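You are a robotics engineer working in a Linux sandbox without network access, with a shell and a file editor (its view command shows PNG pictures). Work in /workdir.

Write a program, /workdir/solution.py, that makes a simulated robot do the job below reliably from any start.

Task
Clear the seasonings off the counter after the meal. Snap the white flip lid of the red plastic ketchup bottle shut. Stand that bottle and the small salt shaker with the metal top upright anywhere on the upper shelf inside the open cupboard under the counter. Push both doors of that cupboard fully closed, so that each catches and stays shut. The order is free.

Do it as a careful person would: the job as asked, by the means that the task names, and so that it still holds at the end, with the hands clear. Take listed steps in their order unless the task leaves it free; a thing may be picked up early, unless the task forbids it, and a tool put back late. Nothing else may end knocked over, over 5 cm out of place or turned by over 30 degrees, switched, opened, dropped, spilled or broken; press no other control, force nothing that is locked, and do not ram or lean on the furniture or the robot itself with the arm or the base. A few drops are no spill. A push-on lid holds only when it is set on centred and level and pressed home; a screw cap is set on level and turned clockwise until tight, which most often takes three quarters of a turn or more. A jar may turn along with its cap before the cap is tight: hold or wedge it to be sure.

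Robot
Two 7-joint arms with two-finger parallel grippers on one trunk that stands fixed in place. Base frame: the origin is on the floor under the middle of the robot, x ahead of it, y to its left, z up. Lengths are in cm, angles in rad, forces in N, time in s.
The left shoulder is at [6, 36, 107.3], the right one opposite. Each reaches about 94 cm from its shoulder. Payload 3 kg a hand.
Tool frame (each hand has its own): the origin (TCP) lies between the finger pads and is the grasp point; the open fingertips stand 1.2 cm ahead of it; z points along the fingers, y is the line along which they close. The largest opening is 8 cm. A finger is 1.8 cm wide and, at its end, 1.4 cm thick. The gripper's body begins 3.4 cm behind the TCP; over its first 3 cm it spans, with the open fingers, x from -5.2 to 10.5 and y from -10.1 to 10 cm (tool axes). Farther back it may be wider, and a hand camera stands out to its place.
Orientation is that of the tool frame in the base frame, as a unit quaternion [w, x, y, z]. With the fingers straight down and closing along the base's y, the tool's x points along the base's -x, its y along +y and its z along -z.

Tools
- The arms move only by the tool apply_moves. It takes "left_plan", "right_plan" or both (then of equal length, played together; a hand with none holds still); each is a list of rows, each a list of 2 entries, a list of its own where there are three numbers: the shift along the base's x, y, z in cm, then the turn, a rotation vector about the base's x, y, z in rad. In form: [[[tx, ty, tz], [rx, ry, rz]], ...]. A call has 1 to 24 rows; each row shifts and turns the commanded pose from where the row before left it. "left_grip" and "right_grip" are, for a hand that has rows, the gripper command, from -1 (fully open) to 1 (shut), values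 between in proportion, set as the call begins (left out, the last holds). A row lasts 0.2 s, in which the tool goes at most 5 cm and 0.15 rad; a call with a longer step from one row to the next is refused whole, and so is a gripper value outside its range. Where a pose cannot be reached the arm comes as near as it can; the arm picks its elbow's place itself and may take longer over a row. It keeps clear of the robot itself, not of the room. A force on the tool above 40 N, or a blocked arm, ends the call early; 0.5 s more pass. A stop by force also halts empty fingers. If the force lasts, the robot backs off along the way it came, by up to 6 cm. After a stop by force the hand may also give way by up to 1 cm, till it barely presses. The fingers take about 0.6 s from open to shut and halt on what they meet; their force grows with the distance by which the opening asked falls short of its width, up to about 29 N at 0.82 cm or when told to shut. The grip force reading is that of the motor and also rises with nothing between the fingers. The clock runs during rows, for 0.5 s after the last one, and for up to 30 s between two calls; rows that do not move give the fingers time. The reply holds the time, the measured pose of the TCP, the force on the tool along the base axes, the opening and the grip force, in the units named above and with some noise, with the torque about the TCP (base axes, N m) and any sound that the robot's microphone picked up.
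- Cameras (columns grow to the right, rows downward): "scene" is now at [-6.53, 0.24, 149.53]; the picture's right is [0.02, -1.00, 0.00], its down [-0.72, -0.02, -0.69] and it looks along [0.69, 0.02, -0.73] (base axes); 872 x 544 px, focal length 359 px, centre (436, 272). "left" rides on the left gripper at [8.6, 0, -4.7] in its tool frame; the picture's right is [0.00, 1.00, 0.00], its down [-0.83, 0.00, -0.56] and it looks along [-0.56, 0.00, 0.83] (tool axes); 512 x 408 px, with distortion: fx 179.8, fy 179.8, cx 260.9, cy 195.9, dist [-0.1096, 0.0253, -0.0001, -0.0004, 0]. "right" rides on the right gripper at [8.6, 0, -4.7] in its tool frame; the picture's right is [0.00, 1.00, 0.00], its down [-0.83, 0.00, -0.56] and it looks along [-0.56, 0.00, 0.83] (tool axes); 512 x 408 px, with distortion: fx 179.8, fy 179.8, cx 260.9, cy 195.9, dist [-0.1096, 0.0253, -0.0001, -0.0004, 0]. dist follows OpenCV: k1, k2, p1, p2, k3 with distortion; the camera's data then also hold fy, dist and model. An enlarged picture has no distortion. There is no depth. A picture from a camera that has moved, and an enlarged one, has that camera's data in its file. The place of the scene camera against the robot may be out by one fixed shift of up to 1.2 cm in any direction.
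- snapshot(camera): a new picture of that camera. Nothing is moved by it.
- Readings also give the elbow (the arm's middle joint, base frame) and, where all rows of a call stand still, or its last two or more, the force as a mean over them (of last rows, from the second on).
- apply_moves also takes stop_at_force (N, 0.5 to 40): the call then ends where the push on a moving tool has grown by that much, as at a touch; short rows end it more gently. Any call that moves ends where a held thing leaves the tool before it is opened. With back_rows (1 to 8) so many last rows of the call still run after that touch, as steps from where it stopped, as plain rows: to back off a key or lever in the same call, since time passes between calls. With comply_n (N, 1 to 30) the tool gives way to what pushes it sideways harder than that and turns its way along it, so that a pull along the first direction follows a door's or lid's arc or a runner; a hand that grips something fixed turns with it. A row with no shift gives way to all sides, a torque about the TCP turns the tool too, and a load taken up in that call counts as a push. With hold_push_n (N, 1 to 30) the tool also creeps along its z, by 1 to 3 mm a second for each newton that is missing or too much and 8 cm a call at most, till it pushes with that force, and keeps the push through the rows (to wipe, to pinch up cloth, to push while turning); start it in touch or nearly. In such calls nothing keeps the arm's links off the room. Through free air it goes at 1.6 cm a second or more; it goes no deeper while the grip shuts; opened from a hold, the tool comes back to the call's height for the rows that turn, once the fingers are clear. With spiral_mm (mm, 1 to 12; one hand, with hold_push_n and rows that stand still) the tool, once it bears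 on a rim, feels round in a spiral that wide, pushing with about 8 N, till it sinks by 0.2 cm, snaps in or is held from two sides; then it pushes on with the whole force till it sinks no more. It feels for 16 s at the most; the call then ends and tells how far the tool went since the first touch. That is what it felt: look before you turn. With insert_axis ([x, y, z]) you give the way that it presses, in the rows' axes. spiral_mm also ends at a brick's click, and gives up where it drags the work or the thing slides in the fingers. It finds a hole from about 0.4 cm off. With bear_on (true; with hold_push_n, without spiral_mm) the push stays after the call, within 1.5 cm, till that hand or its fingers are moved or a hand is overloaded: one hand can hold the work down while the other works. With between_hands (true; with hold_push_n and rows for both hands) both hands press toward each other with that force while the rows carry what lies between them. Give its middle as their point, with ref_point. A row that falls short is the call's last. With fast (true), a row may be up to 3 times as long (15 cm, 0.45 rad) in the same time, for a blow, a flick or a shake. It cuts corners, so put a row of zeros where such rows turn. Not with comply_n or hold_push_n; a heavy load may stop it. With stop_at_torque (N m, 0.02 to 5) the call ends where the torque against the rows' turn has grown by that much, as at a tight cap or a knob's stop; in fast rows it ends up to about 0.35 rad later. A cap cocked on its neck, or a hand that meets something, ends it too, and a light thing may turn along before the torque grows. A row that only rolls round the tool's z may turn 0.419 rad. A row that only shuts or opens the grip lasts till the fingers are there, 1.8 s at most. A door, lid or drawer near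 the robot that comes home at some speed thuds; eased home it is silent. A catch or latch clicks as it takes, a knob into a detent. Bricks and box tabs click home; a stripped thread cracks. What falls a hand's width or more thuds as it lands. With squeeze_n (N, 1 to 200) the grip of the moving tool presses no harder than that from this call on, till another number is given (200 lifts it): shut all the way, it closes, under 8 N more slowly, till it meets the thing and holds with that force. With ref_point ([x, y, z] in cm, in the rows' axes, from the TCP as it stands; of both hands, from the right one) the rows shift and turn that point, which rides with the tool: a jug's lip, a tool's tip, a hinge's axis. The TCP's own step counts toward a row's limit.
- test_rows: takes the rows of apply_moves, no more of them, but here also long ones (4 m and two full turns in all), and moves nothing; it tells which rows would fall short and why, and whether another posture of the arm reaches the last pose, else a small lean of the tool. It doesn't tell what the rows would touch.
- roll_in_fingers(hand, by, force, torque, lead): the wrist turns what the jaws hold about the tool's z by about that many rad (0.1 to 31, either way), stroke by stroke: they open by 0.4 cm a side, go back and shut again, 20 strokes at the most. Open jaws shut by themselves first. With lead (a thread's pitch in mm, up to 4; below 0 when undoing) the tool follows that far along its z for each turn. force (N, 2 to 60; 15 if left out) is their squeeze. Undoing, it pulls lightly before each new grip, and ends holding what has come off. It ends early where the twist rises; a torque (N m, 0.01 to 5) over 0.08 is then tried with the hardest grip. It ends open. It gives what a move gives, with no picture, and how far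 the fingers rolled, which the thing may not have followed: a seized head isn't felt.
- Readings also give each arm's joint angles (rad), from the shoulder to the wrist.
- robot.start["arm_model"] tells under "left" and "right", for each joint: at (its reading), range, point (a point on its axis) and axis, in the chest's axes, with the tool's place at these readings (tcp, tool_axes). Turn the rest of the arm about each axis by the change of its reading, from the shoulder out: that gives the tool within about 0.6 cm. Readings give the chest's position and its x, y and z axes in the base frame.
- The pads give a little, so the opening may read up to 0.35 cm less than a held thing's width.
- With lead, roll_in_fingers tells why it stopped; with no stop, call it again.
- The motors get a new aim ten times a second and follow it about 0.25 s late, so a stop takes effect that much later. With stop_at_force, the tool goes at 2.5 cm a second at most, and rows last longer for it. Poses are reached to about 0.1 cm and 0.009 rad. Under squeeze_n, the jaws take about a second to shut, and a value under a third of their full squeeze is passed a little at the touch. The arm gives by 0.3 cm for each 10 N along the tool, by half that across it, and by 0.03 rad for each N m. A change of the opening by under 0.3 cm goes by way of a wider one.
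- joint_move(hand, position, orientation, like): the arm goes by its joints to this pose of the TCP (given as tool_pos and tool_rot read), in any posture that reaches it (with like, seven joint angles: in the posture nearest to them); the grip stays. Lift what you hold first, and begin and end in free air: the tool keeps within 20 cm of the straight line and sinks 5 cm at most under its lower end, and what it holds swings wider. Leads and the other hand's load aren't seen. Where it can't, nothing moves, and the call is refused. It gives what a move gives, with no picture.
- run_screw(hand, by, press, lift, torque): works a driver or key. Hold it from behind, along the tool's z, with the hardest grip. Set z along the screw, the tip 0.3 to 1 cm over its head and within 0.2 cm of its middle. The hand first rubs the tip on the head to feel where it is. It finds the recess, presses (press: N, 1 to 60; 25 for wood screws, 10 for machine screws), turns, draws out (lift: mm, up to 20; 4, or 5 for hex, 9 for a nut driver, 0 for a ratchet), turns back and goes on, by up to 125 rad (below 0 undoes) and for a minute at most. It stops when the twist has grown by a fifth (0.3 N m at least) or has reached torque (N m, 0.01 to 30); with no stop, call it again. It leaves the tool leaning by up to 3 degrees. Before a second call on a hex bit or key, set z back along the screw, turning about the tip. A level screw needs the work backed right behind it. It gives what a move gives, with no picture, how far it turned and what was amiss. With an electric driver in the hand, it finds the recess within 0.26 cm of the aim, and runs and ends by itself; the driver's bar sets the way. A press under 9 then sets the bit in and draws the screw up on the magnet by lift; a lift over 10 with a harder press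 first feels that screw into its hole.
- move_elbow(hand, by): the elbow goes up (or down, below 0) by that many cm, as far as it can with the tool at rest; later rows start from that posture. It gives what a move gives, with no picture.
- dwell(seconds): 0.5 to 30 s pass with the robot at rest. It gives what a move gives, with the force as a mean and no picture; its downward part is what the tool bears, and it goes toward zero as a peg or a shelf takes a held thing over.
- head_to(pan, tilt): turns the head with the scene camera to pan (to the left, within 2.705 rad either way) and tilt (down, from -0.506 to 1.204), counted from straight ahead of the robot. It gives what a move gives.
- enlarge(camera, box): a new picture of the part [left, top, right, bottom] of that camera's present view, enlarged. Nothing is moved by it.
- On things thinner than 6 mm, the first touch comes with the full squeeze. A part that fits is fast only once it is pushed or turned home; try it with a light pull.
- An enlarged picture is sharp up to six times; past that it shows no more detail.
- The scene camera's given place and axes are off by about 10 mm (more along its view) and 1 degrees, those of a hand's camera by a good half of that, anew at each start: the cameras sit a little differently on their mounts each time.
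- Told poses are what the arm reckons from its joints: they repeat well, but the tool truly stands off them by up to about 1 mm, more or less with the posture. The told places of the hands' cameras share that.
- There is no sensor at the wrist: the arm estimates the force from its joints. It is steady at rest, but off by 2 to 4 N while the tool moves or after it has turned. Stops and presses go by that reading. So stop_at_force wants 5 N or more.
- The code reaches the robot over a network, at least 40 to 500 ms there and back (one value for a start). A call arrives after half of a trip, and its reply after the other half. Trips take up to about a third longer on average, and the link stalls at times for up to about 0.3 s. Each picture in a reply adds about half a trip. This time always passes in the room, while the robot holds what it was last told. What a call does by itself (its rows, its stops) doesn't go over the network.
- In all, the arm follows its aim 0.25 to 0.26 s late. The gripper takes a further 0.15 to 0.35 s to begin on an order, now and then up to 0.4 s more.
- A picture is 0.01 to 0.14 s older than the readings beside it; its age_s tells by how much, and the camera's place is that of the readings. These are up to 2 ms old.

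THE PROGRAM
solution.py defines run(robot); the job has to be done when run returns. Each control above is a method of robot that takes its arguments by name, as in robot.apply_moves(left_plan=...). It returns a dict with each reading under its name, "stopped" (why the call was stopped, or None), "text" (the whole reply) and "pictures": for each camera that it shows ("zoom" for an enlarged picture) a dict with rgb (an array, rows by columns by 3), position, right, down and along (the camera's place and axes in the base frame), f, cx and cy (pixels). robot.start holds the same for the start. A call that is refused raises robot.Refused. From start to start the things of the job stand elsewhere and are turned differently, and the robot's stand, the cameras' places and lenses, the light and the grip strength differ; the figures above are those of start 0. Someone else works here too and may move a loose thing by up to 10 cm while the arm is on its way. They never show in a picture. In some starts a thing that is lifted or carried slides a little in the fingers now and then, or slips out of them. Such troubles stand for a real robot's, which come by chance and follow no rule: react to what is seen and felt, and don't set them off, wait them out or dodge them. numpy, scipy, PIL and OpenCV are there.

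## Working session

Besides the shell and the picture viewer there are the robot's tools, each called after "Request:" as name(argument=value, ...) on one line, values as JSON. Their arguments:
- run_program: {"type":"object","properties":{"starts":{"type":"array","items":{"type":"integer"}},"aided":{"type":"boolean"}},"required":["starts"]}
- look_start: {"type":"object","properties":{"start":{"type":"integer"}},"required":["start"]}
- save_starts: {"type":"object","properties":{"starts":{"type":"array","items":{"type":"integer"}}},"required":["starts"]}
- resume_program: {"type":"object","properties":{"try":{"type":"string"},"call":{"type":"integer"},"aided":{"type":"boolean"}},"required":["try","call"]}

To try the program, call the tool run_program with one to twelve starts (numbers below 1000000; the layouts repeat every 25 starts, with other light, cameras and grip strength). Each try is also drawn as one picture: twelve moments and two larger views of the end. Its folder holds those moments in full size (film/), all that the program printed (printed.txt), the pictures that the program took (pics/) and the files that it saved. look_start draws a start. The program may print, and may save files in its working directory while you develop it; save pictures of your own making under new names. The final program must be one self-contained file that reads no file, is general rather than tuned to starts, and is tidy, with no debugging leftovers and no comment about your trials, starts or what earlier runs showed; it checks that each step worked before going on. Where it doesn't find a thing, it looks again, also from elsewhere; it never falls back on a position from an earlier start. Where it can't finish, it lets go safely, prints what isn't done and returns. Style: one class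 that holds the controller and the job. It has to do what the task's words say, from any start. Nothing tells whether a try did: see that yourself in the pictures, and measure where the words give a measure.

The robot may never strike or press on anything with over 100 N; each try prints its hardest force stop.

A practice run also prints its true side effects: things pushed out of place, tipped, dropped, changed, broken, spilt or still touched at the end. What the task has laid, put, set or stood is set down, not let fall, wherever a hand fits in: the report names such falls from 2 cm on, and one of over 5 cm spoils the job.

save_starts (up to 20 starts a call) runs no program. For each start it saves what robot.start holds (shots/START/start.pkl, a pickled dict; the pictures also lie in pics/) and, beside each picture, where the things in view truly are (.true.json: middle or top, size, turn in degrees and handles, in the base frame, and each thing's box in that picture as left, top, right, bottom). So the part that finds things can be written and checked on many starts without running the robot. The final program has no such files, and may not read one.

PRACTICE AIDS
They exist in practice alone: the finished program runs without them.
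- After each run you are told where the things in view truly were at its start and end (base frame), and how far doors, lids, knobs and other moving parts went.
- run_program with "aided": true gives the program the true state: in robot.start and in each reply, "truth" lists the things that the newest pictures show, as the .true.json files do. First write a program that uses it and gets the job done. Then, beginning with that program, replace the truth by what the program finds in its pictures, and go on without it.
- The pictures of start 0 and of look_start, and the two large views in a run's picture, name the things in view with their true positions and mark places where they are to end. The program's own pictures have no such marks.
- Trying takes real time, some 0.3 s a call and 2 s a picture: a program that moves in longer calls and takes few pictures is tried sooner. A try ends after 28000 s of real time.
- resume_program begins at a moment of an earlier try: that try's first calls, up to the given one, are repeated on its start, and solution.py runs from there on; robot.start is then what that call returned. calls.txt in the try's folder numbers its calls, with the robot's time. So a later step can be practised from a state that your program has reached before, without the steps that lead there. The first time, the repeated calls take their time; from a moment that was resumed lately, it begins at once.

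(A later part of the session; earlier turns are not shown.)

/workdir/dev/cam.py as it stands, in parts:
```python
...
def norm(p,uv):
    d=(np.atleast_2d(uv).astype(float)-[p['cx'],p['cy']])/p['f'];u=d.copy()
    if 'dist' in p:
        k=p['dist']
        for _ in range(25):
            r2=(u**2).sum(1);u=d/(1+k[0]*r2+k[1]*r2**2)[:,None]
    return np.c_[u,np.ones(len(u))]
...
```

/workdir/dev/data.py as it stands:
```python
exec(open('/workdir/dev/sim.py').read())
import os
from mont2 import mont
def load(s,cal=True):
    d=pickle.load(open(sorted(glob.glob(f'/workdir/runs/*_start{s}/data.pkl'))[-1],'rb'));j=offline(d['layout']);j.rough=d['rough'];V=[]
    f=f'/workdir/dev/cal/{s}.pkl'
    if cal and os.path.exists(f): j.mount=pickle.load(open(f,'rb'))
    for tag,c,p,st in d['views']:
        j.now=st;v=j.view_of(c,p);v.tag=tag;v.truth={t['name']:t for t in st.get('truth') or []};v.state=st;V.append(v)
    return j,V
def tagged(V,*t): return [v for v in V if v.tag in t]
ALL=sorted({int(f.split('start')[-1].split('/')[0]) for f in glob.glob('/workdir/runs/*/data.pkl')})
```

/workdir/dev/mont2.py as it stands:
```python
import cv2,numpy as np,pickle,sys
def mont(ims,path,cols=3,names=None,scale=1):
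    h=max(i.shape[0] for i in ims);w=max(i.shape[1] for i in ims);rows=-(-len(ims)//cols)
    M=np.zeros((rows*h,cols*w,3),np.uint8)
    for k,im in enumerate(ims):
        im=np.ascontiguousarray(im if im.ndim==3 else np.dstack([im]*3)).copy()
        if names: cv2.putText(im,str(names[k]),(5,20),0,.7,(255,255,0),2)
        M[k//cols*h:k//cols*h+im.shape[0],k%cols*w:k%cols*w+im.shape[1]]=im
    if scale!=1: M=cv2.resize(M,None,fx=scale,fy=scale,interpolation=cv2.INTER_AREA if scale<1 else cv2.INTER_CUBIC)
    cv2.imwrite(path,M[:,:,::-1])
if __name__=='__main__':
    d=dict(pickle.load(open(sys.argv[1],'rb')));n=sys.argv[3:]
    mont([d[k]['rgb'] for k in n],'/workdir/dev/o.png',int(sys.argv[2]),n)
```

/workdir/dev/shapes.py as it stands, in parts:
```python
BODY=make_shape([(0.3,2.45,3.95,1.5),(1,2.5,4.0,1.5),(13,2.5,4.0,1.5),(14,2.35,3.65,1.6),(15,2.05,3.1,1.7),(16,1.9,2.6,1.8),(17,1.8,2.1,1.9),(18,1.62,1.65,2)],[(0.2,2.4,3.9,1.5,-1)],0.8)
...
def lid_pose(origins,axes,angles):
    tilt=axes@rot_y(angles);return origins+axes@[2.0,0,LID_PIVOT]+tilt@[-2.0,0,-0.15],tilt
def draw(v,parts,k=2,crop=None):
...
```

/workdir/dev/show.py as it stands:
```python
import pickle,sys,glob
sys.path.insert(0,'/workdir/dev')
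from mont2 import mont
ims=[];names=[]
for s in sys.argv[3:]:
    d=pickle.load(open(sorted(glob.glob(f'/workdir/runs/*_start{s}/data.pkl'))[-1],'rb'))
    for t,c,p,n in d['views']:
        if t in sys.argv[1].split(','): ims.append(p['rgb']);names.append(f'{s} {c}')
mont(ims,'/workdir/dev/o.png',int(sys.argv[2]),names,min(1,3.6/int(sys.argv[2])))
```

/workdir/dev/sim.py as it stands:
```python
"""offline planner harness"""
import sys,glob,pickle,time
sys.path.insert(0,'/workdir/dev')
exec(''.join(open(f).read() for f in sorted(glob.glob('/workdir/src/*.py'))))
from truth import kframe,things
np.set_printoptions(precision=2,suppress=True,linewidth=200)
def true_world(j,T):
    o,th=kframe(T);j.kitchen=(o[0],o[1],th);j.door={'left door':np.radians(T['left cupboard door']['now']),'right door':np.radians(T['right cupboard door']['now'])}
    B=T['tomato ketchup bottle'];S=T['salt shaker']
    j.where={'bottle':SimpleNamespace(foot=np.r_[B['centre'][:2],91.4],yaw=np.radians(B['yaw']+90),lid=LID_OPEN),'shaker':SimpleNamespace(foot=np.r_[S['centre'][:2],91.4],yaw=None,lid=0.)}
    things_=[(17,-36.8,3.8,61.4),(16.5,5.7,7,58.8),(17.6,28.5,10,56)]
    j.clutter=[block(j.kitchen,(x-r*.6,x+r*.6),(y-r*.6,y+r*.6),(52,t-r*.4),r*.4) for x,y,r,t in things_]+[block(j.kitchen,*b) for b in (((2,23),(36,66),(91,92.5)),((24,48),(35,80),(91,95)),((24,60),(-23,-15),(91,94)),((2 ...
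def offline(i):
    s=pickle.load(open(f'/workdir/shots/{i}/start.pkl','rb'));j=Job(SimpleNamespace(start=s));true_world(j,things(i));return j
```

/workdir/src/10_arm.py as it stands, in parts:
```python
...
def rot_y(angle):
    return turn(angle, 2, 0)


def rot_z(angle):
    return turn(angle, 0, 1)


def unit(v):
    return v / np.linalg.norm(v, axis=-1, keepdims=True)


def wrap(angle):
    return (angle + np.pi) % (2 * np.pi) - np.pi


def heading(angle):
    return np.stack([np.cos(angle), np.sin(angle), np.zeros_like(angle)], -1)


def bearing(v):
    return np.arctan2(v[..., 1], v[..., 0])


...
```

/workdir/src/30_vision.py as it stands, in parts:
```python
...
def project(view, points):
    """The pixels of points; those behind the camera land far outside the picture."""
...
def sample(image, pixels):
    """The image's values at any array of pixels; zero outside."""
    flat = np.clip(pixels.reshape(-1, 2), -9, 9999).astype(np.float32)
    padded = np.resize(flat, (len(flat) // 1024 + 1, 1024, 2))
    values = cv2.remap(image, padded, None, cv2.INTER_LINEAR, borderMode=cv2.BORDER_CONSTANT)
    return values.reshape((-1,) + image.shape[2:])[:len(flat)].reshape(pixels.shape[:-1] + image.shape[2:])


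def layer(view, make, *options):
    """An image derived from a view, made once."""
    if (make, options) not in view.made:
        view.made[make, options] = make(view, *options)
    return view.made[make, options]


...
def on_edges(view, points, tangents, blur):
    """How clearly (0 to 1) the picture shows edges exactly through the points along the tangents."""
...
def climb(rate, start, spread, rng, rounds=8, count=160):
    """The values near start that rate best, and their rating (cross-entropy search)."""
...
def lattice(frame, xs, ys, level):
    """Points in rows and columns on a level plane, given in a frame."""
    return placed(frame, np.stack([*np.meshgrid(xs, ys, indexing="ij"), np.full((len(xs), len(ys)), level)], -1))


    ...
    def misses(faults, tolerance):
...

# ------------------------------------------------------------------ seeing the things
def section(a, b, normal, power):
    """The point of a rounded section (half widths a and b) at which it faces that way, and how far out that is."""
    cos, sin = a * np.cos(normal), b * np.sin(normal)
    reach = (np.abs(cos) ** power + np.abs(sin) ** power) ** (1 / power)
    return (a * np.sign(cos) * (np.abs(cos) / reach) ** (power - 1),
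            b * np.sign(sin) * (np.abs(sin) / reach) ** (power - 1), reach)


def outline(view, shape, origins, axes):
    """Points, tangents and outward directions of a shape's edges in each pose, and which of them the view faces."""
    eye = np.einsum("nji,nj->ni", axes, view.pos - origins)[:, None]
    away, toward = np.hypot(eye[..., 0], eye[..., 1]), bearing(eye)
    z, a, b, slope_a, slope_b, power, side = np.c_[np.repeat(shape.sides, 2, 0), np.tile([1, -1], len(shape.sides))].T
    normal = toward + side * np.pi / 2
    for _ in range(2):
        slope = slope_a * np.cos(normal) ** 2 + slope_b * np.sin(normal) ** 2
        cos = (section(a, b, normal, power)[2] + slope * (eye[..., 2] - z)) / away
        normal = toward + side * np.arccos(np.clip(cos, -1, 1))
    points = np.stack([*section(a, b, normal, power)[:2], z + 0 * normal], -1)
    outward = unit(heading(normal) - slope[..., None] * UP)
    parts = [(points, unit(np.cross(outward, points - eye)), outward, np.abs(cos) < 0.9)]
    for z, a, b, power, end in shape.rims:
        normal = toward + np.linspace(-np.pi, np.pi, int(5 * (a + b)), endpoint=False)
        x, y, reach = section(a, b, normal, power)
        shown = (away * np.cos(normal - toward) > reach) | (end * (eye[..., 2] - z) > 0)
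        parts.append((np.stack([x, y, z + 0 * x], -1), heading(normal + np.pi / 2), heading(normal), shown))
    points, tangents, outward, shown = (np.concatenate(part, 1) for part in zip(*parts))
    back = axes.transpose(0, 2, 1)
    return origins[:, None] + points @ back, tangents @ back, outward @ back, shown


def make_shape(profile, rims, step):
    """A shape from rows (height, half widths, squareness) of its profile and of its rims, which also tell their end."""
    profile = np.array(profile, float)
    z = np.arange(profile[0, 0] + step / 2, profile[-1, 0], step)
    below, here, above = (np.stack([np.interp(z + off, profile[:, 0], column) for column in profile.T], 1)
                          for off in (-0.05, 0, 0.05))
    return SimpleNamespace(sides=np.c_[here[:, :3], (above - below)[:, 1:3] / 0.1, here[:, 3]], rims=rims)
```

View /workdir/dev/o.png

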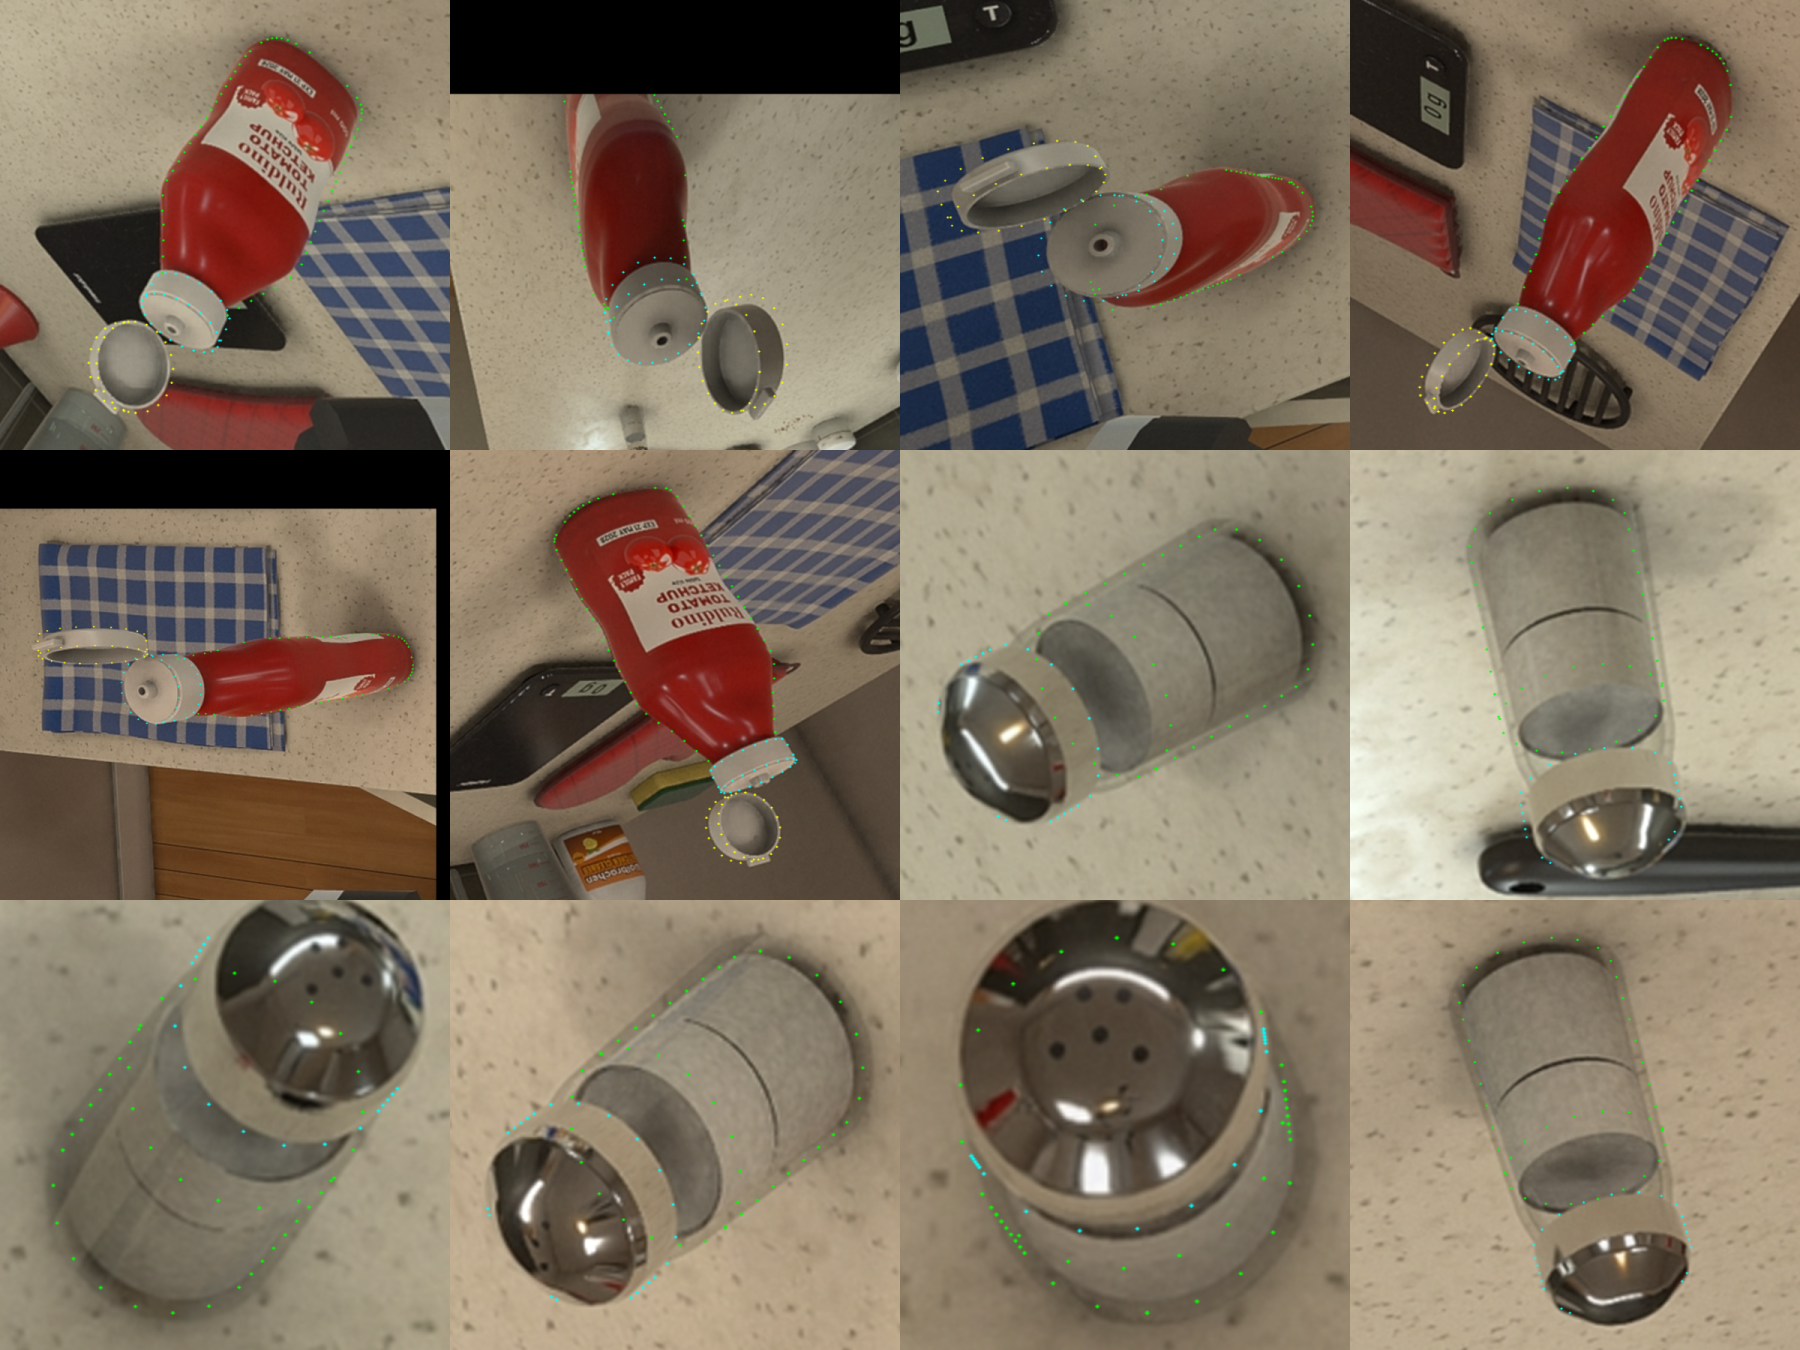

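```bash
cd /workdir; cat > dev/s2.py <<'EOF'
exec(open('/workdir/dev/data.py').read());exec(open('/workdir/dev/shapes.py').read())
zs,rs=np.arange(-0.3,9.2,.05),np.arange(0.6,2.4,.05);Z,R=np.meshgrid(zs,rs,indexing='ij');acc=np.zeros((3,)+Z.shape);n=0
zb,rb=np.arange(17.5,21,.05),np.arange(1.4,2.5,.05);Z2,R2=np.meshgrid(zb,rb,indexing='ij');cap=np.zeros((2,)+Z2.shape)
zl=np.arange(-.7,1.6,.05);Z3,R3=np.meshgrid(zl,rb,indexing='ij');lid=np.zeros((2,)+Z3.shape)
offs=np.arange(-.7,.71,.05);B=[]
def ring(v,o,ax,Z,R,angs):
    e=bearing((v.pos-o)@ax);a=e+angs;P=np.stack([R[...,None]*np.cos(a),R[...,None]*np.sin(a),Z[...,None]+0*a],-1)
    return on_edges(v,o+P@ax.T,heading(a+np.pi/2)@ax.T,1.0).mean(-1)
for s in ALL:
    j,V=load(s);b,k=j.where['bottle'],j.where['shaker'];o,a=b.foot[None],rot_z(b.yaw)[None]
    for v in tagged(V,'shaker'):
        for i,an in enumerate((np.linspace(-1.3,1.3,15),np.pi+np.linspace(-1.5,1.5,15))): acc[i]+=ring(v,k.foot,np.eye(3),Z,R,an)
        e=bearing(v.pos-k.foot)
        for sd in(1,-1):
            an=e+sd*1.52;acc[2]+=on_edges(v,k.foot+np.stack([R*np.cos(an),R*np.sin(an),Z],-1),UP,1.0)/2
        n+=1;v.made.clear()
    for v in tagged(V,'bottle'):
        for i,an in enumerate((np.linspace(-1.3,1.3,15),np.pi+np.linspace(-1.5,1.5,15))):
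            cap[i]+=ring(v,b.foot,np.eye(3),Z2,R2,an);lo,la=lid_pose(o,a,np.array([LID_OPEN]));lid[i]+=ring(v,lo[0],la[0],Z3,R3,an)
        P,T,O,S=(x[0] for x in outline(v,BODY,o,a));px=project(v,P[:,None]+O[:,None]*offs[:,None]);red=sample(layer(v,tones,0.7)[...,1],px);g=-np.diff(red,axis=1)
        for p,oo,ss,gg in zip(P,O,S,g):
            if ss and gg.max()>.08: B.append((p[2]-COUNTER,abs(np.cos(bearing(oo)-b.yaw)),offs[gg.argmax()]+.025))
        v.made.clear()
def peaks(A,zs,rs,m=6):
    k=np.argwhere(A==ndimage.maximum_filter(A,7));k=sorted(k,key=lambda i:-A[tuple(i)])[:m];return [(round(zs[i],2),round(rs[j],2),round(A[i,j]/n,2)) for i,j in k]
np.set_printoptions(legacy='1.25') if np.__version__>='2' else 0
print('near',peaks(acc[0],zs,rs,8));print('far',peaks(acc[1],zs,rs));print('side',[(round(z,1),round(rs[acc[2][i].argmax()],2),round(acc[2][i].max()/n,2)) for i,z in list(enumerate(zs))[::12]])
print('cap near',peaks(cap[0],zb,rb,3),'far',peaks(cap[1],zb,rb,3));print('lid near',peaks(lid[0],zl,rb,3),'far',peaks(lid[1],zl,rb,3))
B=np.array(B)
for z in np.unique(B[:,0].round(1)):
    m=B[:,0].round(1)==z;print(z,[(round(float(np.median(B[m&(B[:,1]>lo)&(B[:,1]<=hi),2])),2) if (m&(B[:,1]>lo)&(B[:,1]<=hi)).sum()>3 else None) for lo,hi in((0,.3),(.3,.6),(.6,.85),(.85,.96),(.96,1))],end=' | ')
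EOF
python dev/s2.py
```

```text
near [(-0.05, 1.7, 0.32), (7.75, 1.55, 0.28), (5.2, 1.55, 0.25), (6.7, 1.5, 0.23), (3.2, 1.55, 0.23), (8.75, 0.6, 0.15), (8.9, 0.95, 0.15), (7.35, 0.7, 0.14)]
far [(8.1, 1.55, 0.36), (8.65, 0.85, 0.34), (8.15, 0.85, 0.27), (5.15, 1.65, 0.2), (6.25, 1.8, 0.12), (6.65, 0.95, 0.11)]
side [(-0.3, 2.0, 0.16), (0.3, 2.05, 0.18), (0.9, 1.85, 0.15), (1.5, 1.85, 0.14), (2.1, 1.8, 0.16), (2.7, 1.8, 0.16), (3.3, 1.85, 0.16), (3.9, 1.75, 0.17), (4.5, 1.8, 0.18), (5.1, 1.65, 0.28), (5.7, 1.65, 0.18), (6.3, 1.55, 0.14), (6.9, 1.6, 0.25), (7.5, 1.6, 0.29), (8.1, 1.55, 0.34), (8.7, 1.5, 0.11)]
cap near [(18.0, 1.9, 0.53), (19.6, 1.95, 0.16), (20.6, 2.45, 0.08)] far [(19.5, 1.95, 0.23), (17.5, 1.75, 0.08), (18.8, 1.4, 0.07)]
lid near [(-0.05, 1.9, 0.31), (1.05, 1.8, 0.26)] far [(0.95, 1.9, 0.25), (0.1, 2.0, 0.22), (0.6, 1.4, 0.13)]
0.2 [-0.12, -0.17, -0.17, -0.17, -0.12] | 0.7 [0.03, -0.02, -0.07, -0.05, -0.62] | 1.5 [-0.07, -0.12, -0.12, -0.07, -0.27] | 2.3 [-0.07, -0.02, -0.07, -0.12, -0.42] | 3.1 [-0.07, -0.15, -0.07, -0.1, -0.25] | 3.9 [-0.02, -0.02, -0.07, -0.07, -0.47] | 4.7 [0.0, -0.02, -0.12, -0.15, -0.37] | 5.5 [-0.12, -0.12, -0.27, -0.52, -0.4] | 6.3 [-0.27, -0.22, -0.32, -0.62, -0.37] | 7.1 [-0.45, -0.27, -0.32, -0.62, -0.37] | 7.9 [-0.4, -0.32, -0.3, -0.52, -0.45] | 8.7 [-0.25, -0.22, -0.22, -0.5, -0.37] | 9.5 [-0.1, -0.12, -0.17, -0.32, -0.17] | 10.3 [-0.02, -0.07, -0.12, -0.22, -0.05] | 11.1 [-0.07, -0.02, -0.12, -0.02, -0.07] | 11.9 [-0.02, -0.02, -0.12, -0.07, -0.02] | 12.7 [-0.07, -0.12, -0.17, -0.12, -0.07] | 13.5 [-0.15, -0.1, -0.12, -0.12, -0.07] | 14.3 [-0.17, -0.17, -0.12, -0.12, -0.17] | 15.1 [-0.12, -0.12, -0.05, -0.07, -0.07] | 15.9 [-0.12, -0.12, -0.02, 0.03, 0.08] | 16.7 [-0.12, -0.15, -0.02, 0.03, 0.08] | 17.5 [-0.27, -0.22, -0.12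, -0.05, -0.07] | 
```

```bash
cd /workdir; python - <<'EOF'
p='src/30_vision.py';s=open(p).read()
a=s.index("# ------------------------------------------------------------------ seeing the things")
s=s[:a].rstrip()+'\n'
s=s.replace("    global NP;NP=len(pairs),np.median(np.abs(misses.__call__(np.zeros(6*len(cameras))))) if 0 else 0\n","")
open(p,'w').write(s)
open('src/34_things.py','w').write('''

# ------------------------------------------------------------------ seeing the things
def make_shape(profile, rims, step):
    """An upright shape. Rows of its profile and rims hold height, two half widths and roundness (2 for an ellipse);
    a rim's row also tells whether it is a top (1), a bottom (-1) or a band."""
    profile = np.array(profile, float)
    z = np.arange(profile[0, 0] + step / 2, profile[-1, 0], step)
    below, here, above = (np.stack([np.interp(z + off, profile[:, 0], column) for column in profile.T], 1)
                          for off in (-0.05, 0, 0.05))
    return SimpleNamespace(sides=np.c_[here[:, :3], (above - below)[:, 1:3] / 0.1, here[:, 3]], rims=rims)


def make_cylinder(radius, low, high, rims):
    return make_shape([(z, radius, radius, 2) for z in (low, high)],
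                      [(z, r, r, 2, end) for z, r, end in rims], min(0.7, (high - low) / 2))


BOTTLE_BODY = make_shape([(0.3, 2.35, 3.85, 1.55), (1, 2.43, 3.95, 1.55), (4.7, 2.43, 3.97, 1.55), (7.3, 2.15, 3.55, 1.55),
                          (10.3, 2.45, 3.97, 1.55), (12.6, 2.45, 3.97, 1.55), (14, 2.22, 3.5, 1.6), (15, 1.98, 2.98, 1.7),
                          (16, 1.9, 2.47, 1.8), (17.4, 1.7, 1.75, 2)], [(0.2, 2.27, 3.78, 1.55, -1)], 0.9)
BOTTLE_CAP = make_cylinder(1.95, 18.05, 19.5, [(18.05, 1.95, -1), (19.5, 1.95, 1)])
BOTTLE_LID = make_cylinder(1.93, -0.1, 0.85, [(-0.1, 1.93, -1), (0.85, 1.93, 1)])
SHAKER_BODY = make_cylinder(1.8, 0.2, 5.2, [(0.1, 1.78, -1), (3.25, 1.6, 0), (5.2, 1.6, 1)])
SHAKER_CAP = make_cylinder(1.6, 6.8, 8.1, [(6.8, 1.58, -1), (7.95, 1.58, 1), (8.65, 0.85, 1)])
SHAPES = {"bottle": (BOTTLE_BODY, BOTTLE_CAP), "shaker": (SHAKER_BODY, SHAKER_CAP)}


def section(a, b, normal, roundness):
    """The point at which a section with half widths a and b faces that way, and how far out it lies."""
    cos, sin = a * np.cos(normal), b * np.sin(normal)
    reach = (np.abs(cos) ** roundness + np.abs(sin) ** roundness) ** (1 / roundness)
    return (a * np.sign(cos) * (np.abs(cos) / reach) ** (roundness - 1),
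            b * np.sign(sin) * (np.abs(sin) / reach) ** (roundness - 1), reach)


def outline(view, shape, origins, axes):
    """Points, tangents and outward directions of a shape's edges in each pose, and which of them face the view."""
    eye = np.einsum("nji,nj->ni", axes, view.pos - origins)[:, None]
    away, toward = np.hypot(eye[..., 0], eye[..., 1]), bearing(eye)
    z, a, b, slope_a, slope_b, roundness = np.repeat(shape.sides, 2, 0).T
    side = np.tile([1, -1], len(shape.sides))
    normal = toward + side * np.pi / 2
    for _ in range(2):
        slope = slope_a * np.cos(normal) ** 2 + slope_b * np.sin(normal) ** 2
        cos = (section(a, b, normal, roundness)[2] + slope * (eye[..., 2] - z)) / away
        normal = toward + side * np.arccos(np.clip(cos, -1, 1))
    points = np.stack([*section(a, b, normal, roundness)[:2], z + 0 * normal], -1)
    outward = heading(normal) - slope[..., None] * UP
    parts = [(points, unit(np.cross(outward, points - eye)), outward, np.abs(cos) < 0.9)]
    for z, a, b, roundness, end in shape.rims:
        normal = toward + np.linspace(-np.pi, np.pi, int(5 * (a + b)), endpoint=False)
        x, y, reach = section(a, b, normal, roundness)
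        shown = (away * np.cos(normal - toward) > reach) | (end * (eye[..., 2] - z) > 0)
        parts.append((np.stack([x, y, z + 0 * x], -1), heading(normal + np.pi / 2), heading(normal) + end * UP, shown))
    points, tangents, outward, shown = (np.concatenate(part, 1) for part in zip(*parts))
    across = unit(np.cross(tangents, points - eye))
    outward, back = across * np.sign((across * outward).sum(2, keepdims=True)), axes.transpose(0, 2, 1)
    return origins[:, None] + points @ back, tangents @ back, outward @ back, shown


def redness(view, blur):
    return np.clip((layer(view, tones, blur)[..., 1] - 0.5) / 0.3, 0, 1) * view.clear


def contrast(view, blur):
    """How much (0 to 1) the brightness varies about each pixel."""
    bright = layer(view, tones, 0.5)[..., 0]
    spread = cv2.GaussianBlur(bright ** 2, (0, 0), blur) - cv2.GaussianBlur(bright, (0, 0), blur) ** 2
    return np.minimum(np.sqrt(np.abs(spread)) / 0.25, 1) * view.clear


def blur_for(view, size, place):
    """The blur in pixels that stands for a size at that place, in coarse steps."""
    return max(0.8, 1.3 ** round(math.log(size * view.f / np.linalg.norm(place - view.pos), 1.3)))


def rate_shape(views, shape, origins, axes, detail):
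    """The evidence in the views for a shape in each pose, and the number of its points that they can show."""
    evidence, count = np.zeros((2, len(origins)))
    for view in views:
        points, tangents, outward, shown = outline(view, shape, origins, axes)
        blur = blur_for(view, detail, np.median(points[:, 0], 0))
        step = max(0.5, 3 * detail)
        fit = on_edges(view, points, tangents, blur) - on_edges(view, points + step * outward, tangents, blur) / 2
        if shape is BOTTLE_BODY:
            inner, outer = (sample(layer(view, redness, blur), project(view, points + off * outward)) for off in (-step, step))
            fit = (fit + inner - outer) / 2
        weight = shown * sample(view.clear, project(view, points))
        evidence += (fit * shown - 0.1 * weight).sum(1)
        count += weight.sum(1)
    return evidence, count


def thing_poses(name, rows, level, lying):
    """Feet and axes of a thing for rows of its middle's x and y and its yaw."""
    kind, axes = THINGS[name], rot_z(rows[:, 2]) @ rot_y(np.pi / 2 * lying)
    middles = np.c_[rows[:, :2], np.full(len(rows), level + (kind.thickness if lying else kind.height) / 2)]
    return middles - axes[:, :, 2] * kind.height / 2, axes


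def rate_lid(views, feet, axes, angles, detail=0.1):
    lid = axes @ rot_y(angles)
    return rate_shape(views, BOTTLE_LID, feet + axes @ [2, 0, LID_PIVOT] - 2 * lid[:, :, 0], lid, detail)


def find_thing(name, views, places, level, lying, rng):
    """The pose of a thing, standing or lying at one of the places, that fits the views best."""
    def rate(rows, detail):
        poses = thing_poses(name, rows, level, lying)
        return sum(np.array(rate_shape(views, shape, *poses, detail)) for shape in SHAPES[name])

    red = name == "bottle"
    yaws = np.arange(0, 2 * np.pi, 0.2) if lying else np.arange(4 if red else 1) * np.pi / 4
    rows = np.c_[np.repeat(places[:, :2], len(yaws), 0), np.tile(yaws, len(places))]
    feet, axes = thing_poses(name, rows, level, lying)
    marks = feet[:, None] + axes[:, None, :, 2] * np.array([1.5, 6, 12, 14, 16] if red else [1, 5, 7.5, 8.5])[:, None]
    salience = sum(sample(layer(view, redness if red else contrast, blur_for(view, 0.6, places.mean(0))),
                          project(view, marks)).sum(1) for view in views)
    rows = rows[np.argsort(-salience)[:2500]]
    rating, found = rate(rows, 0.3)[0], []
    for _ in range(4):
        best = row = rows[np.argmax(rating)]
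        rating[np.linalg.norm(rows - best, axis=1) < 2] = -np.inf
        for detail, spread in ((0.25, 0.4), (0.1, 0.15)):
            row, value = climb(lambda trials, detail=detail: rate(trials, detail)[0], row,
                               spread * np.array([1, 1, 0.3 if lying else 0.8 * red]), rng, 4, 60)
        found.append((value, *row))
    row = np.array([max(found)[1:]])
    (evidence,), (count,) = rate(row, 0.1)
    global FOUND; FOUND=found
    return SimpleNamespace(foot=thing_poses(name, row, level, lying)[0][0], yaw=row[0, 2], level=level, lying=lying,
                           lid=0.0, evidence=evidence, fit=evidence / max(count, 30))
''')
p='src/20_kitchen.py';s=open(p).read()
s=s.replace("height=20.6, radius=4.1,","height=20.6, radius=4.1, thickness=4.9,").replace("height=8.8, radius=2.1,","height=8.8, radius=2.1, thickness=3.9,")
open(p,'w').write(s)
EOF
sed -i '1,5d' dev/shapes.py
cat > dev/s3.py <<'EOF'
exec(open('/workdir/dev/data.py').read())
for s in map(int,sys.argv[1:]) if sys.argv[1:] else ALL:
    j,V=load(s);W=tagged(V,'counter');out=[s]
    for name in THINGS:
        t=time.time();P=lattice(j.rough[:3],np.arange(-4,50,.7),np.arange(-60,60,.7),COUNTER).reshape(-1,3)
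        f=find_thing(name,W,P,COUNTER,False,j.rng);T=j.where[name]
        wrong=max([v for v,*r in FOUND if np.linalg.norm(r[:2]-T.foot[:2])>1.5],default=0)
        out+=[name,(f.foot-T.foot)[:2],'%.0f'%np.degrees(wrap(2*(f.yaw-T.yaw))/2) if T.yaw is not None else '','ev %.0f fit %.2f wrong %.0f %.1fs'%(f.evidence,f.fit,wrong,time.time()-t)]
        if name=='bottle':
            an=np.radians([0,100,100]);ax=rot_z(f.yaw+np.array([0,0,np.pi])+np.pi*(np.cos(f.yaw-T.yaw)<0));out.append(rate_lid(W,np.tile(f.foot,(3,1)),ax,an,.15)[0].round())
    print(*out,flush=True)
EOF
export OMP_NUM_THREADS=1 OPENBLAS_NUM_THREADS=1; (python dev/s3.py 100 101 104 108 109 110 111 112 > /tmp/a &  python dev/s3.py 113 114 115 116 117 118 119 120 > /tmp/b; wait; cat /tmp/a /tmp/b)
```

```text
100 bottle [-0.13 -0.02] 2 ev 141 fit 0.28 wrong 0 3.2s [-12.  36. -13.] shaker [ 0.02 -0.09]  ev 59 fit 0.12 wrong 16 2.2s
101 bottle [ 0.04 -0.  ] -1 ev 138 fit 0.27 wrong 29 3.1s [-5. 29. -7.] shaker [0.11 0.1 ]  ev 49 fit 0.10 wrong 24 2.2s
104 bottle [ 0.   -0.03] -5 ev 127 fit 0.25 wrong 0 2.8s [ -8.  21. -10.] shaker [ 0.01 -0.02]  ev 41 fit 0.09 wrong 27 2.0s
108 bottle [ 0.1  -0.13] -0 ev 172 fit 0.35 wrong 44 3.0s [-6. 34. -3.] shaker [ 0.15 -0.08]  ev 66 fit 0.14 wrong 22 2.3s
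109 bottle [0.11 0.14] 1 ev 156 fit 0.32 wrong 0 3.1s [ -8.  33. -12.] shaker [0.15 0.17]  ev 57 fit 0.12 wrong 27 2.3s
110 bottle [-0.07  0.04] 1 ev 149 fit 0.30 wrong 0 3.0s [-5. 34. -9.] shaker [ 0.01 -0.01]  ev 62 fit 0.13 wrong 21 2.1s
111 bottle [0.02 0.01] 5 ev 123 fit 0.25 wrong 0 2.9s [-10.   9. -12.] shaker [-0.02 -0.04]  ev 56 fit 0.12 wrong 18 2.2s
112 bottle [-0.08  0.09] -0 ev 135 fit 0.26 wrong 0 2.8s [-11.  16.  -5.] shaker [-0.04 -0.03]  ev 61 fit 0.13 wrong 25 2.1s
113 bottle [ 0.15 -0.18] 2 ev 136 fit 0.28 wrong 31 3.2s [ -9.  26. -12.] shaker [ 0.08 -0.17]  ev 73 fit 0.15 wrong 12 2.1s
114 bottle [ 0.31 -0.  ] -4 ev 109 fit 0.21 wrong 0 2.8s [-12.   7. -12.] shaker [-8.01 36.92]  ev 13 fit 0.03 wrong 13 2.1s
115 bottle [0.34 0.02] -0 ev 127 fit 0.25 wrong 0 2.8s [-12.  19. -10.] shaker [-0.13  0.17]  ev 47 fit 0.12 wrong 28 2.0s
116 bottle [-0.02 -0.09] -5 ev 113 fit 0.23 wrong 0 2.7s [-5. 19. -8.] shaker [ 0.01 -0.06]  ev 35 fit 0.07 wrong 19 2.1s
117 bottle [0.1  0.21] 0 ev 130 fit 0.32 wrong 34 2.9s [-7. 24. -6.] shaker [-0.17  0.09]  ev 66 fit 0.14 wrong 20 2.3s
118 bottle [-0.    0.09] 0 ev 156 fit 0.31 wrong 28 3.0s [-7. 41. -7.] shaker [-0.07  0.08]  ev 52 fit 0.13 wrong 16 2.2s
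119 bottle [0.06 0.14] 4 ev 132 fit 0.27 wrong 0 2.9s [-14.  19. -13.] shaker [0.11 0.26]  ev 71 fit 0.15 wrong 15 2.1s
120 bottle [-0.03 -0.12] 3 ev 168 fit 0.33 wrong 0 2.9s [ -3.  26. -12.] shaker [ 0.08 -0.07]  ev 53 fit 0.11 wrong 31 2.1s
```

```bash
cd /workdir; python dev/show.py counter,shaker 4 114
```

```text
(no output)
```

View /workdir/dev/o.png

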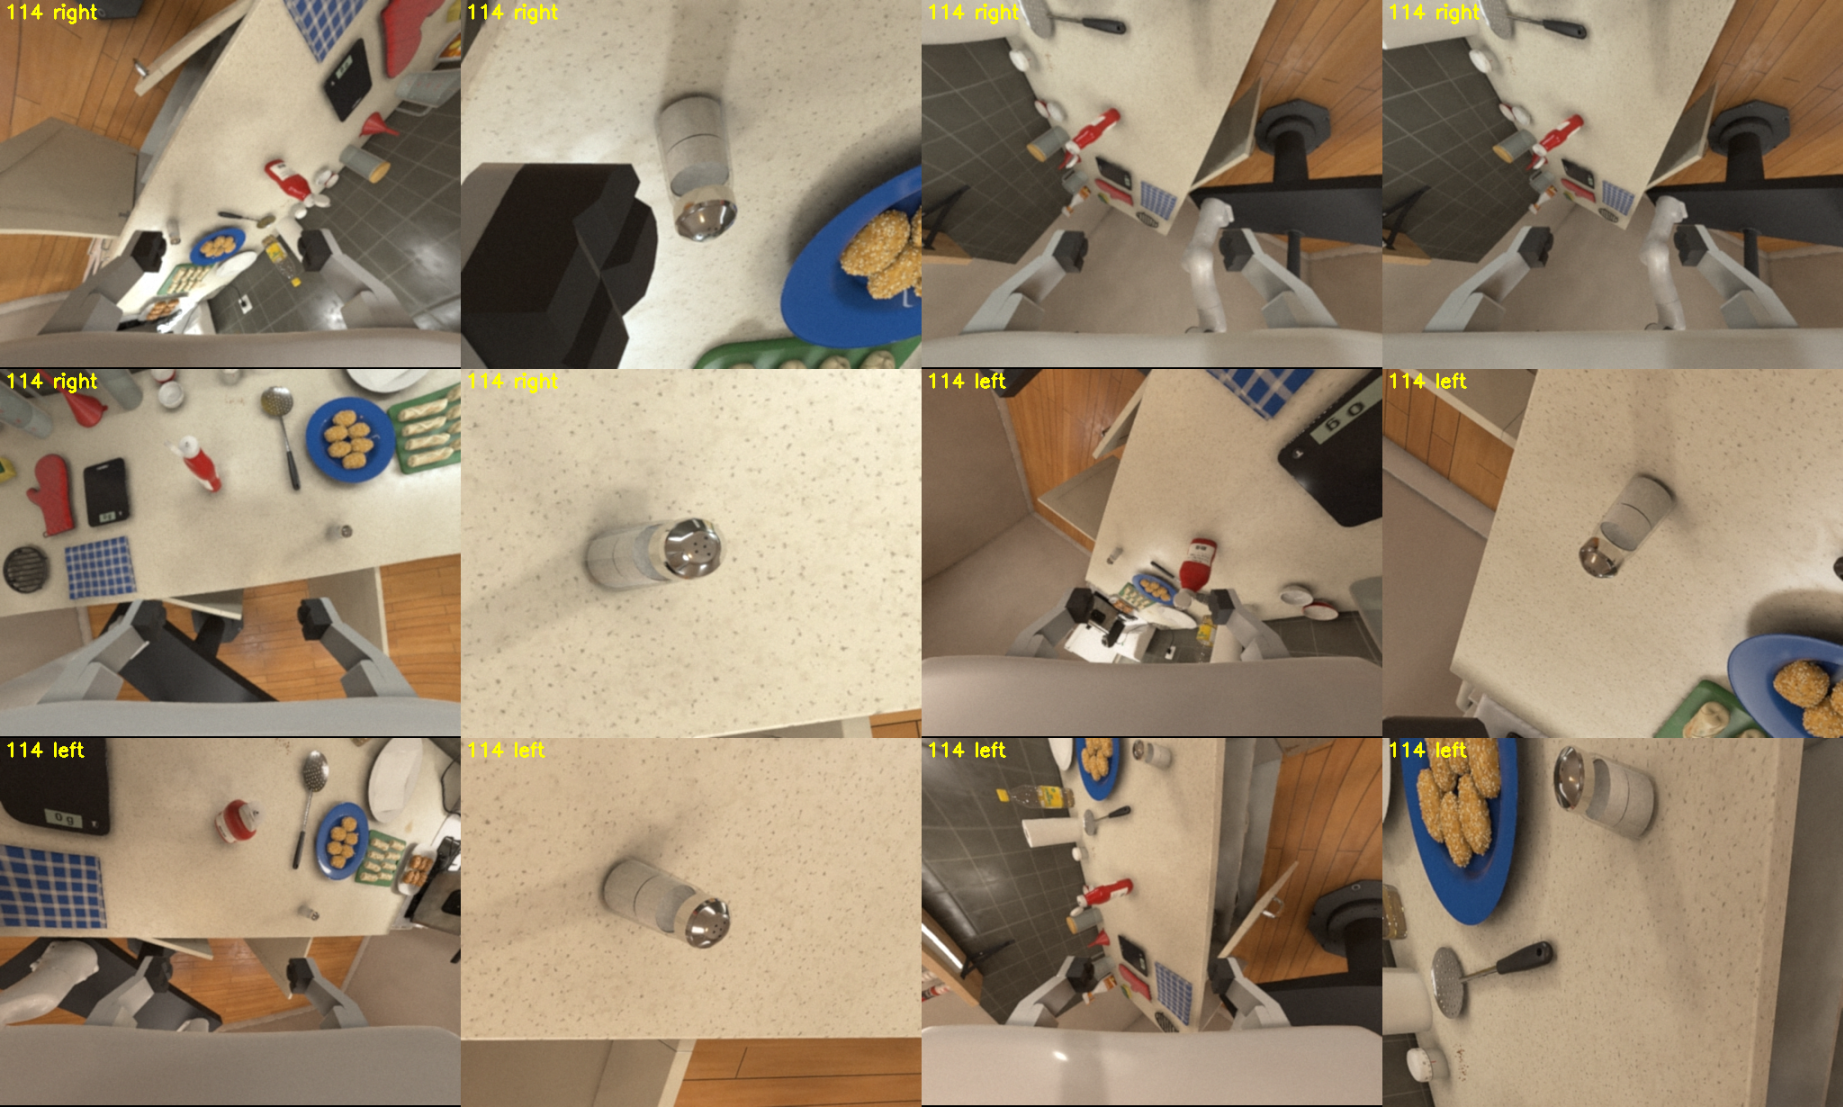

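```bash
cd /workdir; python - <<'EOF'
p='src/34_things.py';s=open(p).read()
s=s.replace('''    """How much (0 to 1) the brightness varies about each pixel."""''','''    """How much more the brightness varies about each pixel than in its surroundings."""''')
s=s.replace('''    return np.minimum(np.sqrt(np.abs(spread)) / 0.25, 1) * view.clear''','''    spread = np.minimum(np.sqrt(np.abs(spread)) / 0.15, 1)
    return (spread - cv2.blur(spread, (int(20 * blur),) * 2)) * view.clear''')
open(p,'w').write(s)
EOF
cat > dev/s4.py <<'EOF'
exec(open('/workdir/dev/data.py').read())
NAMES={'bottle':'tomato ketchup bottle','shaker':'salt shaker'}
for s in map(int,sys.argv[1:]) if sys.argv[1:] else ALL:
    j,V=load(s)
    for name in THINGS:
      out=[]
      for n,v in enumerate(V):
        if v.tag=='confirm '+name and NAMES[name] in v.truth:
            T=v.truth[NAMES[name]];c=np.array(T['centre']);L=COUNTER if c[2]>80 else SHELF
            P=lattice((*c[:2],0),np.arange(-12.2,12,.7),np.arange(-12.2,12,.7),L).reshape(-1,3)
            f=find_thing(name,[v],P,L,False,j.rng);g=find_thing(name,[v],P[np.linalg.norm(P[:,:2]-c[:2],axis=1)>4],L,False,j.rng)
            o='%d%s %.2f'%(n,'c' if L==COUNTER else 's',np.linalg.norm((f.foot-c)[:2]))+' %.2f/%.2f'%(f.fit,g.fit)
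            if name=='bottle':
                y=np.radians(T['yaw']+90);o+=' y%.0f'%np.degrees(wrap(2*(f.yaw-y))/2);an=np.radians([0,100,100]);ax=rot_z(f.yaw+np.array([0,0,np.pi])+np.pi*(np.cos(f.yaw-y)<0));e,k=rate_lid([v],np.tile(f.foot,(3,1)),ax,an,.1)
                o+=' L%.0f'%v.truth.get(NAMES[name]+' flip lid',{'now':-1})['now']+str(e.round().astype(int))
            out.append(o)
      print(s,name[0],' | '.join(out),flush=True)
EOF
export OMP_NUM_THREADS=1 OPENBLAS_NUM_THREADS=1; python dev/s3.py 114 116 104; (python dev/s4.py 104 108 109 110 111 112 113 > /tmp/a &  python dev/s4.py  114 115 116 117 118 119 120 > /tmp/b; wait; cat /tmp/a /tmp/b)
```

```text
114 bottle [ 0.31 -0.  ] -4 ev 109 fit 0.21 wrong 0 2.8s [-12.   7. -12.] shaker [-0.32 -0.16]  ev 29 fit 0.09 wrong 13 2.1s
116 bottle [-0.02 -0.09] -5 ev 113 fit 0.23 wrong 0 2.7s [-5. 19. -8.] shaker [ 0.01 -0.06]  ev 35 fit 0.07 wrong 19 2.1s
104 bottle [ 0.   -0.03] -5 ev 127 fit 0.25 wrong 0 2.7s [ -8.  21. -10.] shaker [ 0.01 -0.02]  ev 41 fit 0.09 wrong 27 2.0s
104 b 31c 0.64 0.32/0.12 y1 L100[-1  7 -3] | 32c 0.31 0.32/0.21 y1 L-0[ 7  2 -3] | 36c 0.27 0.34/0.14 y2 L-0[ 5 -2 -2] | 37s 0.11 0.34/0.13 y1 L-0[ 6 -3 -3]
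104 s 34c 7.21 0.07/0.07 | 35s 7.82 0.06/0.06
108 b 31c 0.47 0.34/0.14 y9 L100[ 1 -2 -2] | 32c 13.40 0.15/0.16 y-84 L-0[ 2  1 -2] | 35c 0.20 0.31/0.11 y-0 L-0[ 5 -3 -3] | 36s 0.32 0.30/0.11 y2 L-0[ 6 -3 -2]
108 s 33c 0.14 0.18/0.03 | 34s 3.19 0.06/0.09
109 b 31c 3.83 0.06/0.06 y-89 L100[-2 -3 -3] | 32c 0.15 0.25/0.19 y-2 L-0[7 0 0] | 35c 0.33 0.34/0.16 y-3 L-0[ 3 -1 -2] | 36s 0.26 0.35/0.13 y-2 L-0[ 7 -2 -3]
109 s 33c 0.21 0.13/0.06 | 34s 0.10 0.12/0.18
110 b 31c 0.09 0.36/0.12 y-0 L100[-1  7  0] | 32c 0.03 0.29/0.15 y3 L-0[ 1  0 -3] | 35c 0.12 0.24/0.16 y2 L-0[ 1 -2 -3] | 36s 0.15 0.25/0.10 y7 L-0[ 3 -3 -3]
110 s 33c 12.75 0.21/0.21 | 34s 7.11 0.13/0.13
111 b 31c 0.14 0.37/0.10 y2 L100[-1  6 -3] | 32c 0.10 0.28/0.30 y-0 L-0[ 5 -4  2] | 36c 0.12 0.27/0.29 y1 L-0[ 8 -3 -1] | 37s 0.05 0.30/0.27 y-1 L-0[ 2 -4 -2]
111 s 34c 0.08 0.11/0.10 | 35s 3.52 0.07/0.05
112 b 31c 0.63 0.27/0.12 y-0 L100[ 0  3 -1] | 32c 0.22 0.36/0.20 y0 L-0[ 3 -2 -4] | 35c 0.03 0.36/0.10 y4 L-0[ 5 -1 -2] | 36s 0.15 0.36/0.12 y3 L-0[ 4 -3 -3]
112 s 33c 11.93 0.13/0.13 | 34s 9.63 0.08/0.08
113 b 31c 0.10 0.38/0.09 y0 L100[-3  6 -2] | 32c 0.14 0.32/0.30 y7 L-0[ 6 -3 -2] | 35c 0.29 0.30/0.18 y-10 L-0[ 4 -2 -2] | 36s 0.04 0.35/0.13 y-5 L-0[ 4 -3 -3]
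113 s 33c 0.14 0.19/0.05 | 34s 0.09 0.26/-0.02
114 b 31c 0.10 0.13/0.03 y-10 L100[-1 -1 -3] | 32c 0.07 0.29/0.04 y-41 L-0[ 9 -1 -1] | 36c 0.31 0.34/0.16 y11 L-0[ 5 -3  2] | 37s 0.11 0.35/0.14 y13 L-0[ 4 -2  0]
114 s 34c 10.29 0.14/0.14 | 35s 8.70 0.13/0.13
115 b 31c 0.12 0.41/0.10 y1 L100[-1 10  0] | 32c 0.23 0.34/0.07 y7 L-0[ 9 -2 -2] | 36c 0.17 0.31/0.32 y-4 L-0[ 5 -4 -2] | 37s 0.25 0.30/0.26 y-0 L-0[ 5 -3 -1]
115 s 34c 1.45 0.01/0.03 | 35s 4.13 0.08/0.06
116 b 31c 0.13 0.20/0.08 y-8 L100[ 4  2 -3] | 32c 0.19 0.35/0.10 y3 L-0[ 5 -1  0]
116 s 33c 0.28 0.11/0.06
117 b 31c 0.03 0.18/0.13 y4 L100[ 3  4 -3] | 32c 0.09 0.41/0.11 y-8 L-0[ 9 -2  0] | 36c 1.73 0.37/0.26 y22 L-0[-2 -3 -3] | 37s 1.65 0.31/0.25 y22 L-0[-1 -3 -3]
117 s 34c 0.05 0.17/0.02 | 35s 7.71 0.13/0.13
118 b 31c 0.16 0.37/0.15 y2 L100[-2  2 -3] | 32c 0.10 0.36/0.18 y5 L-0[ 1 -1  1] | 35c 1.72 0.13/0.10 y-60 L-0[-2 -2 -3] | 36s 0.30 0.28/0.12 y-4 L-0[ 8 -4 -2]
118 s 33c 0.20 0.19/0.06 | 34s 0.29 0.14/0.07
119 b 31c 0.20 0.38/0.27 y-2 L100[-2  6 -1] | 32c 0.10 0.32/0.36 y4 L-0[ 5 -2 -2] | 33c 1.57 0.32/0.17 y26 L-0[ 1 -3  0] | 34s 0.21 0.35/0.18 y6 L-0[ 7 -3 -3]
119 s 35c 0.25 0.17/0.04 | 36c 0.07 0.13/0.04 | 38c 0.28 0.11/0.19 | 39s 9.63 0.18/0.18
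120 b 31c 1.29 0.42/0.28 y-12 L100[ 4 -1  0] | 32c 0.50 0.30/0.18 y21 L-0[ 5 -3 -3] | 35c 1.59 0.35/0.25 y18 L-0[ 2 -3 -3] | 36s 1.62 0.34/0.27 y18 L-0[ 2 -3 -2]
120 s 33c 0.31 0.13/0.09 | 34s 0.05 0.12/0.05
```

```bash
cd /workdir; cat > dev/s5.py <<'EOF'
exec(open('/workdir/dev/data.py').read());exec(open('/workdir/dev/shapes.py').read())
NAMES={'bottle':'tomato ketchup bottle','shaker':'salt shaker'}
ims=[];N=[];C={}
for a in sys.argv[1:]:
    s,n=map(int,a.split(':'));j,V=C.get(s) or C.setdefault(s,load(s));v=V[n];name=v.tag.split()[-1];T=v.truth[NAMES[name]];c=np.array(T['centre']);L=COUNTER if c[2]>80 else SHELF
    o,ax=thing_poses(name,np.array([[*c[:2],np.radians(T['yaw']+90)]]),L,False)
    ims.append(draw(v,[(sh,o,ax) for sh in SHAPES[name]],1));N.append(a)
mont(ims,'dev/o.png',4,N,0.9)
EOF
python dev/s5.py 104:34 104:35 110:33 110:34 112:33 115:34 109:31 108:32 117:36 118:35 120:31 120:35
```

```text
(no output)
```

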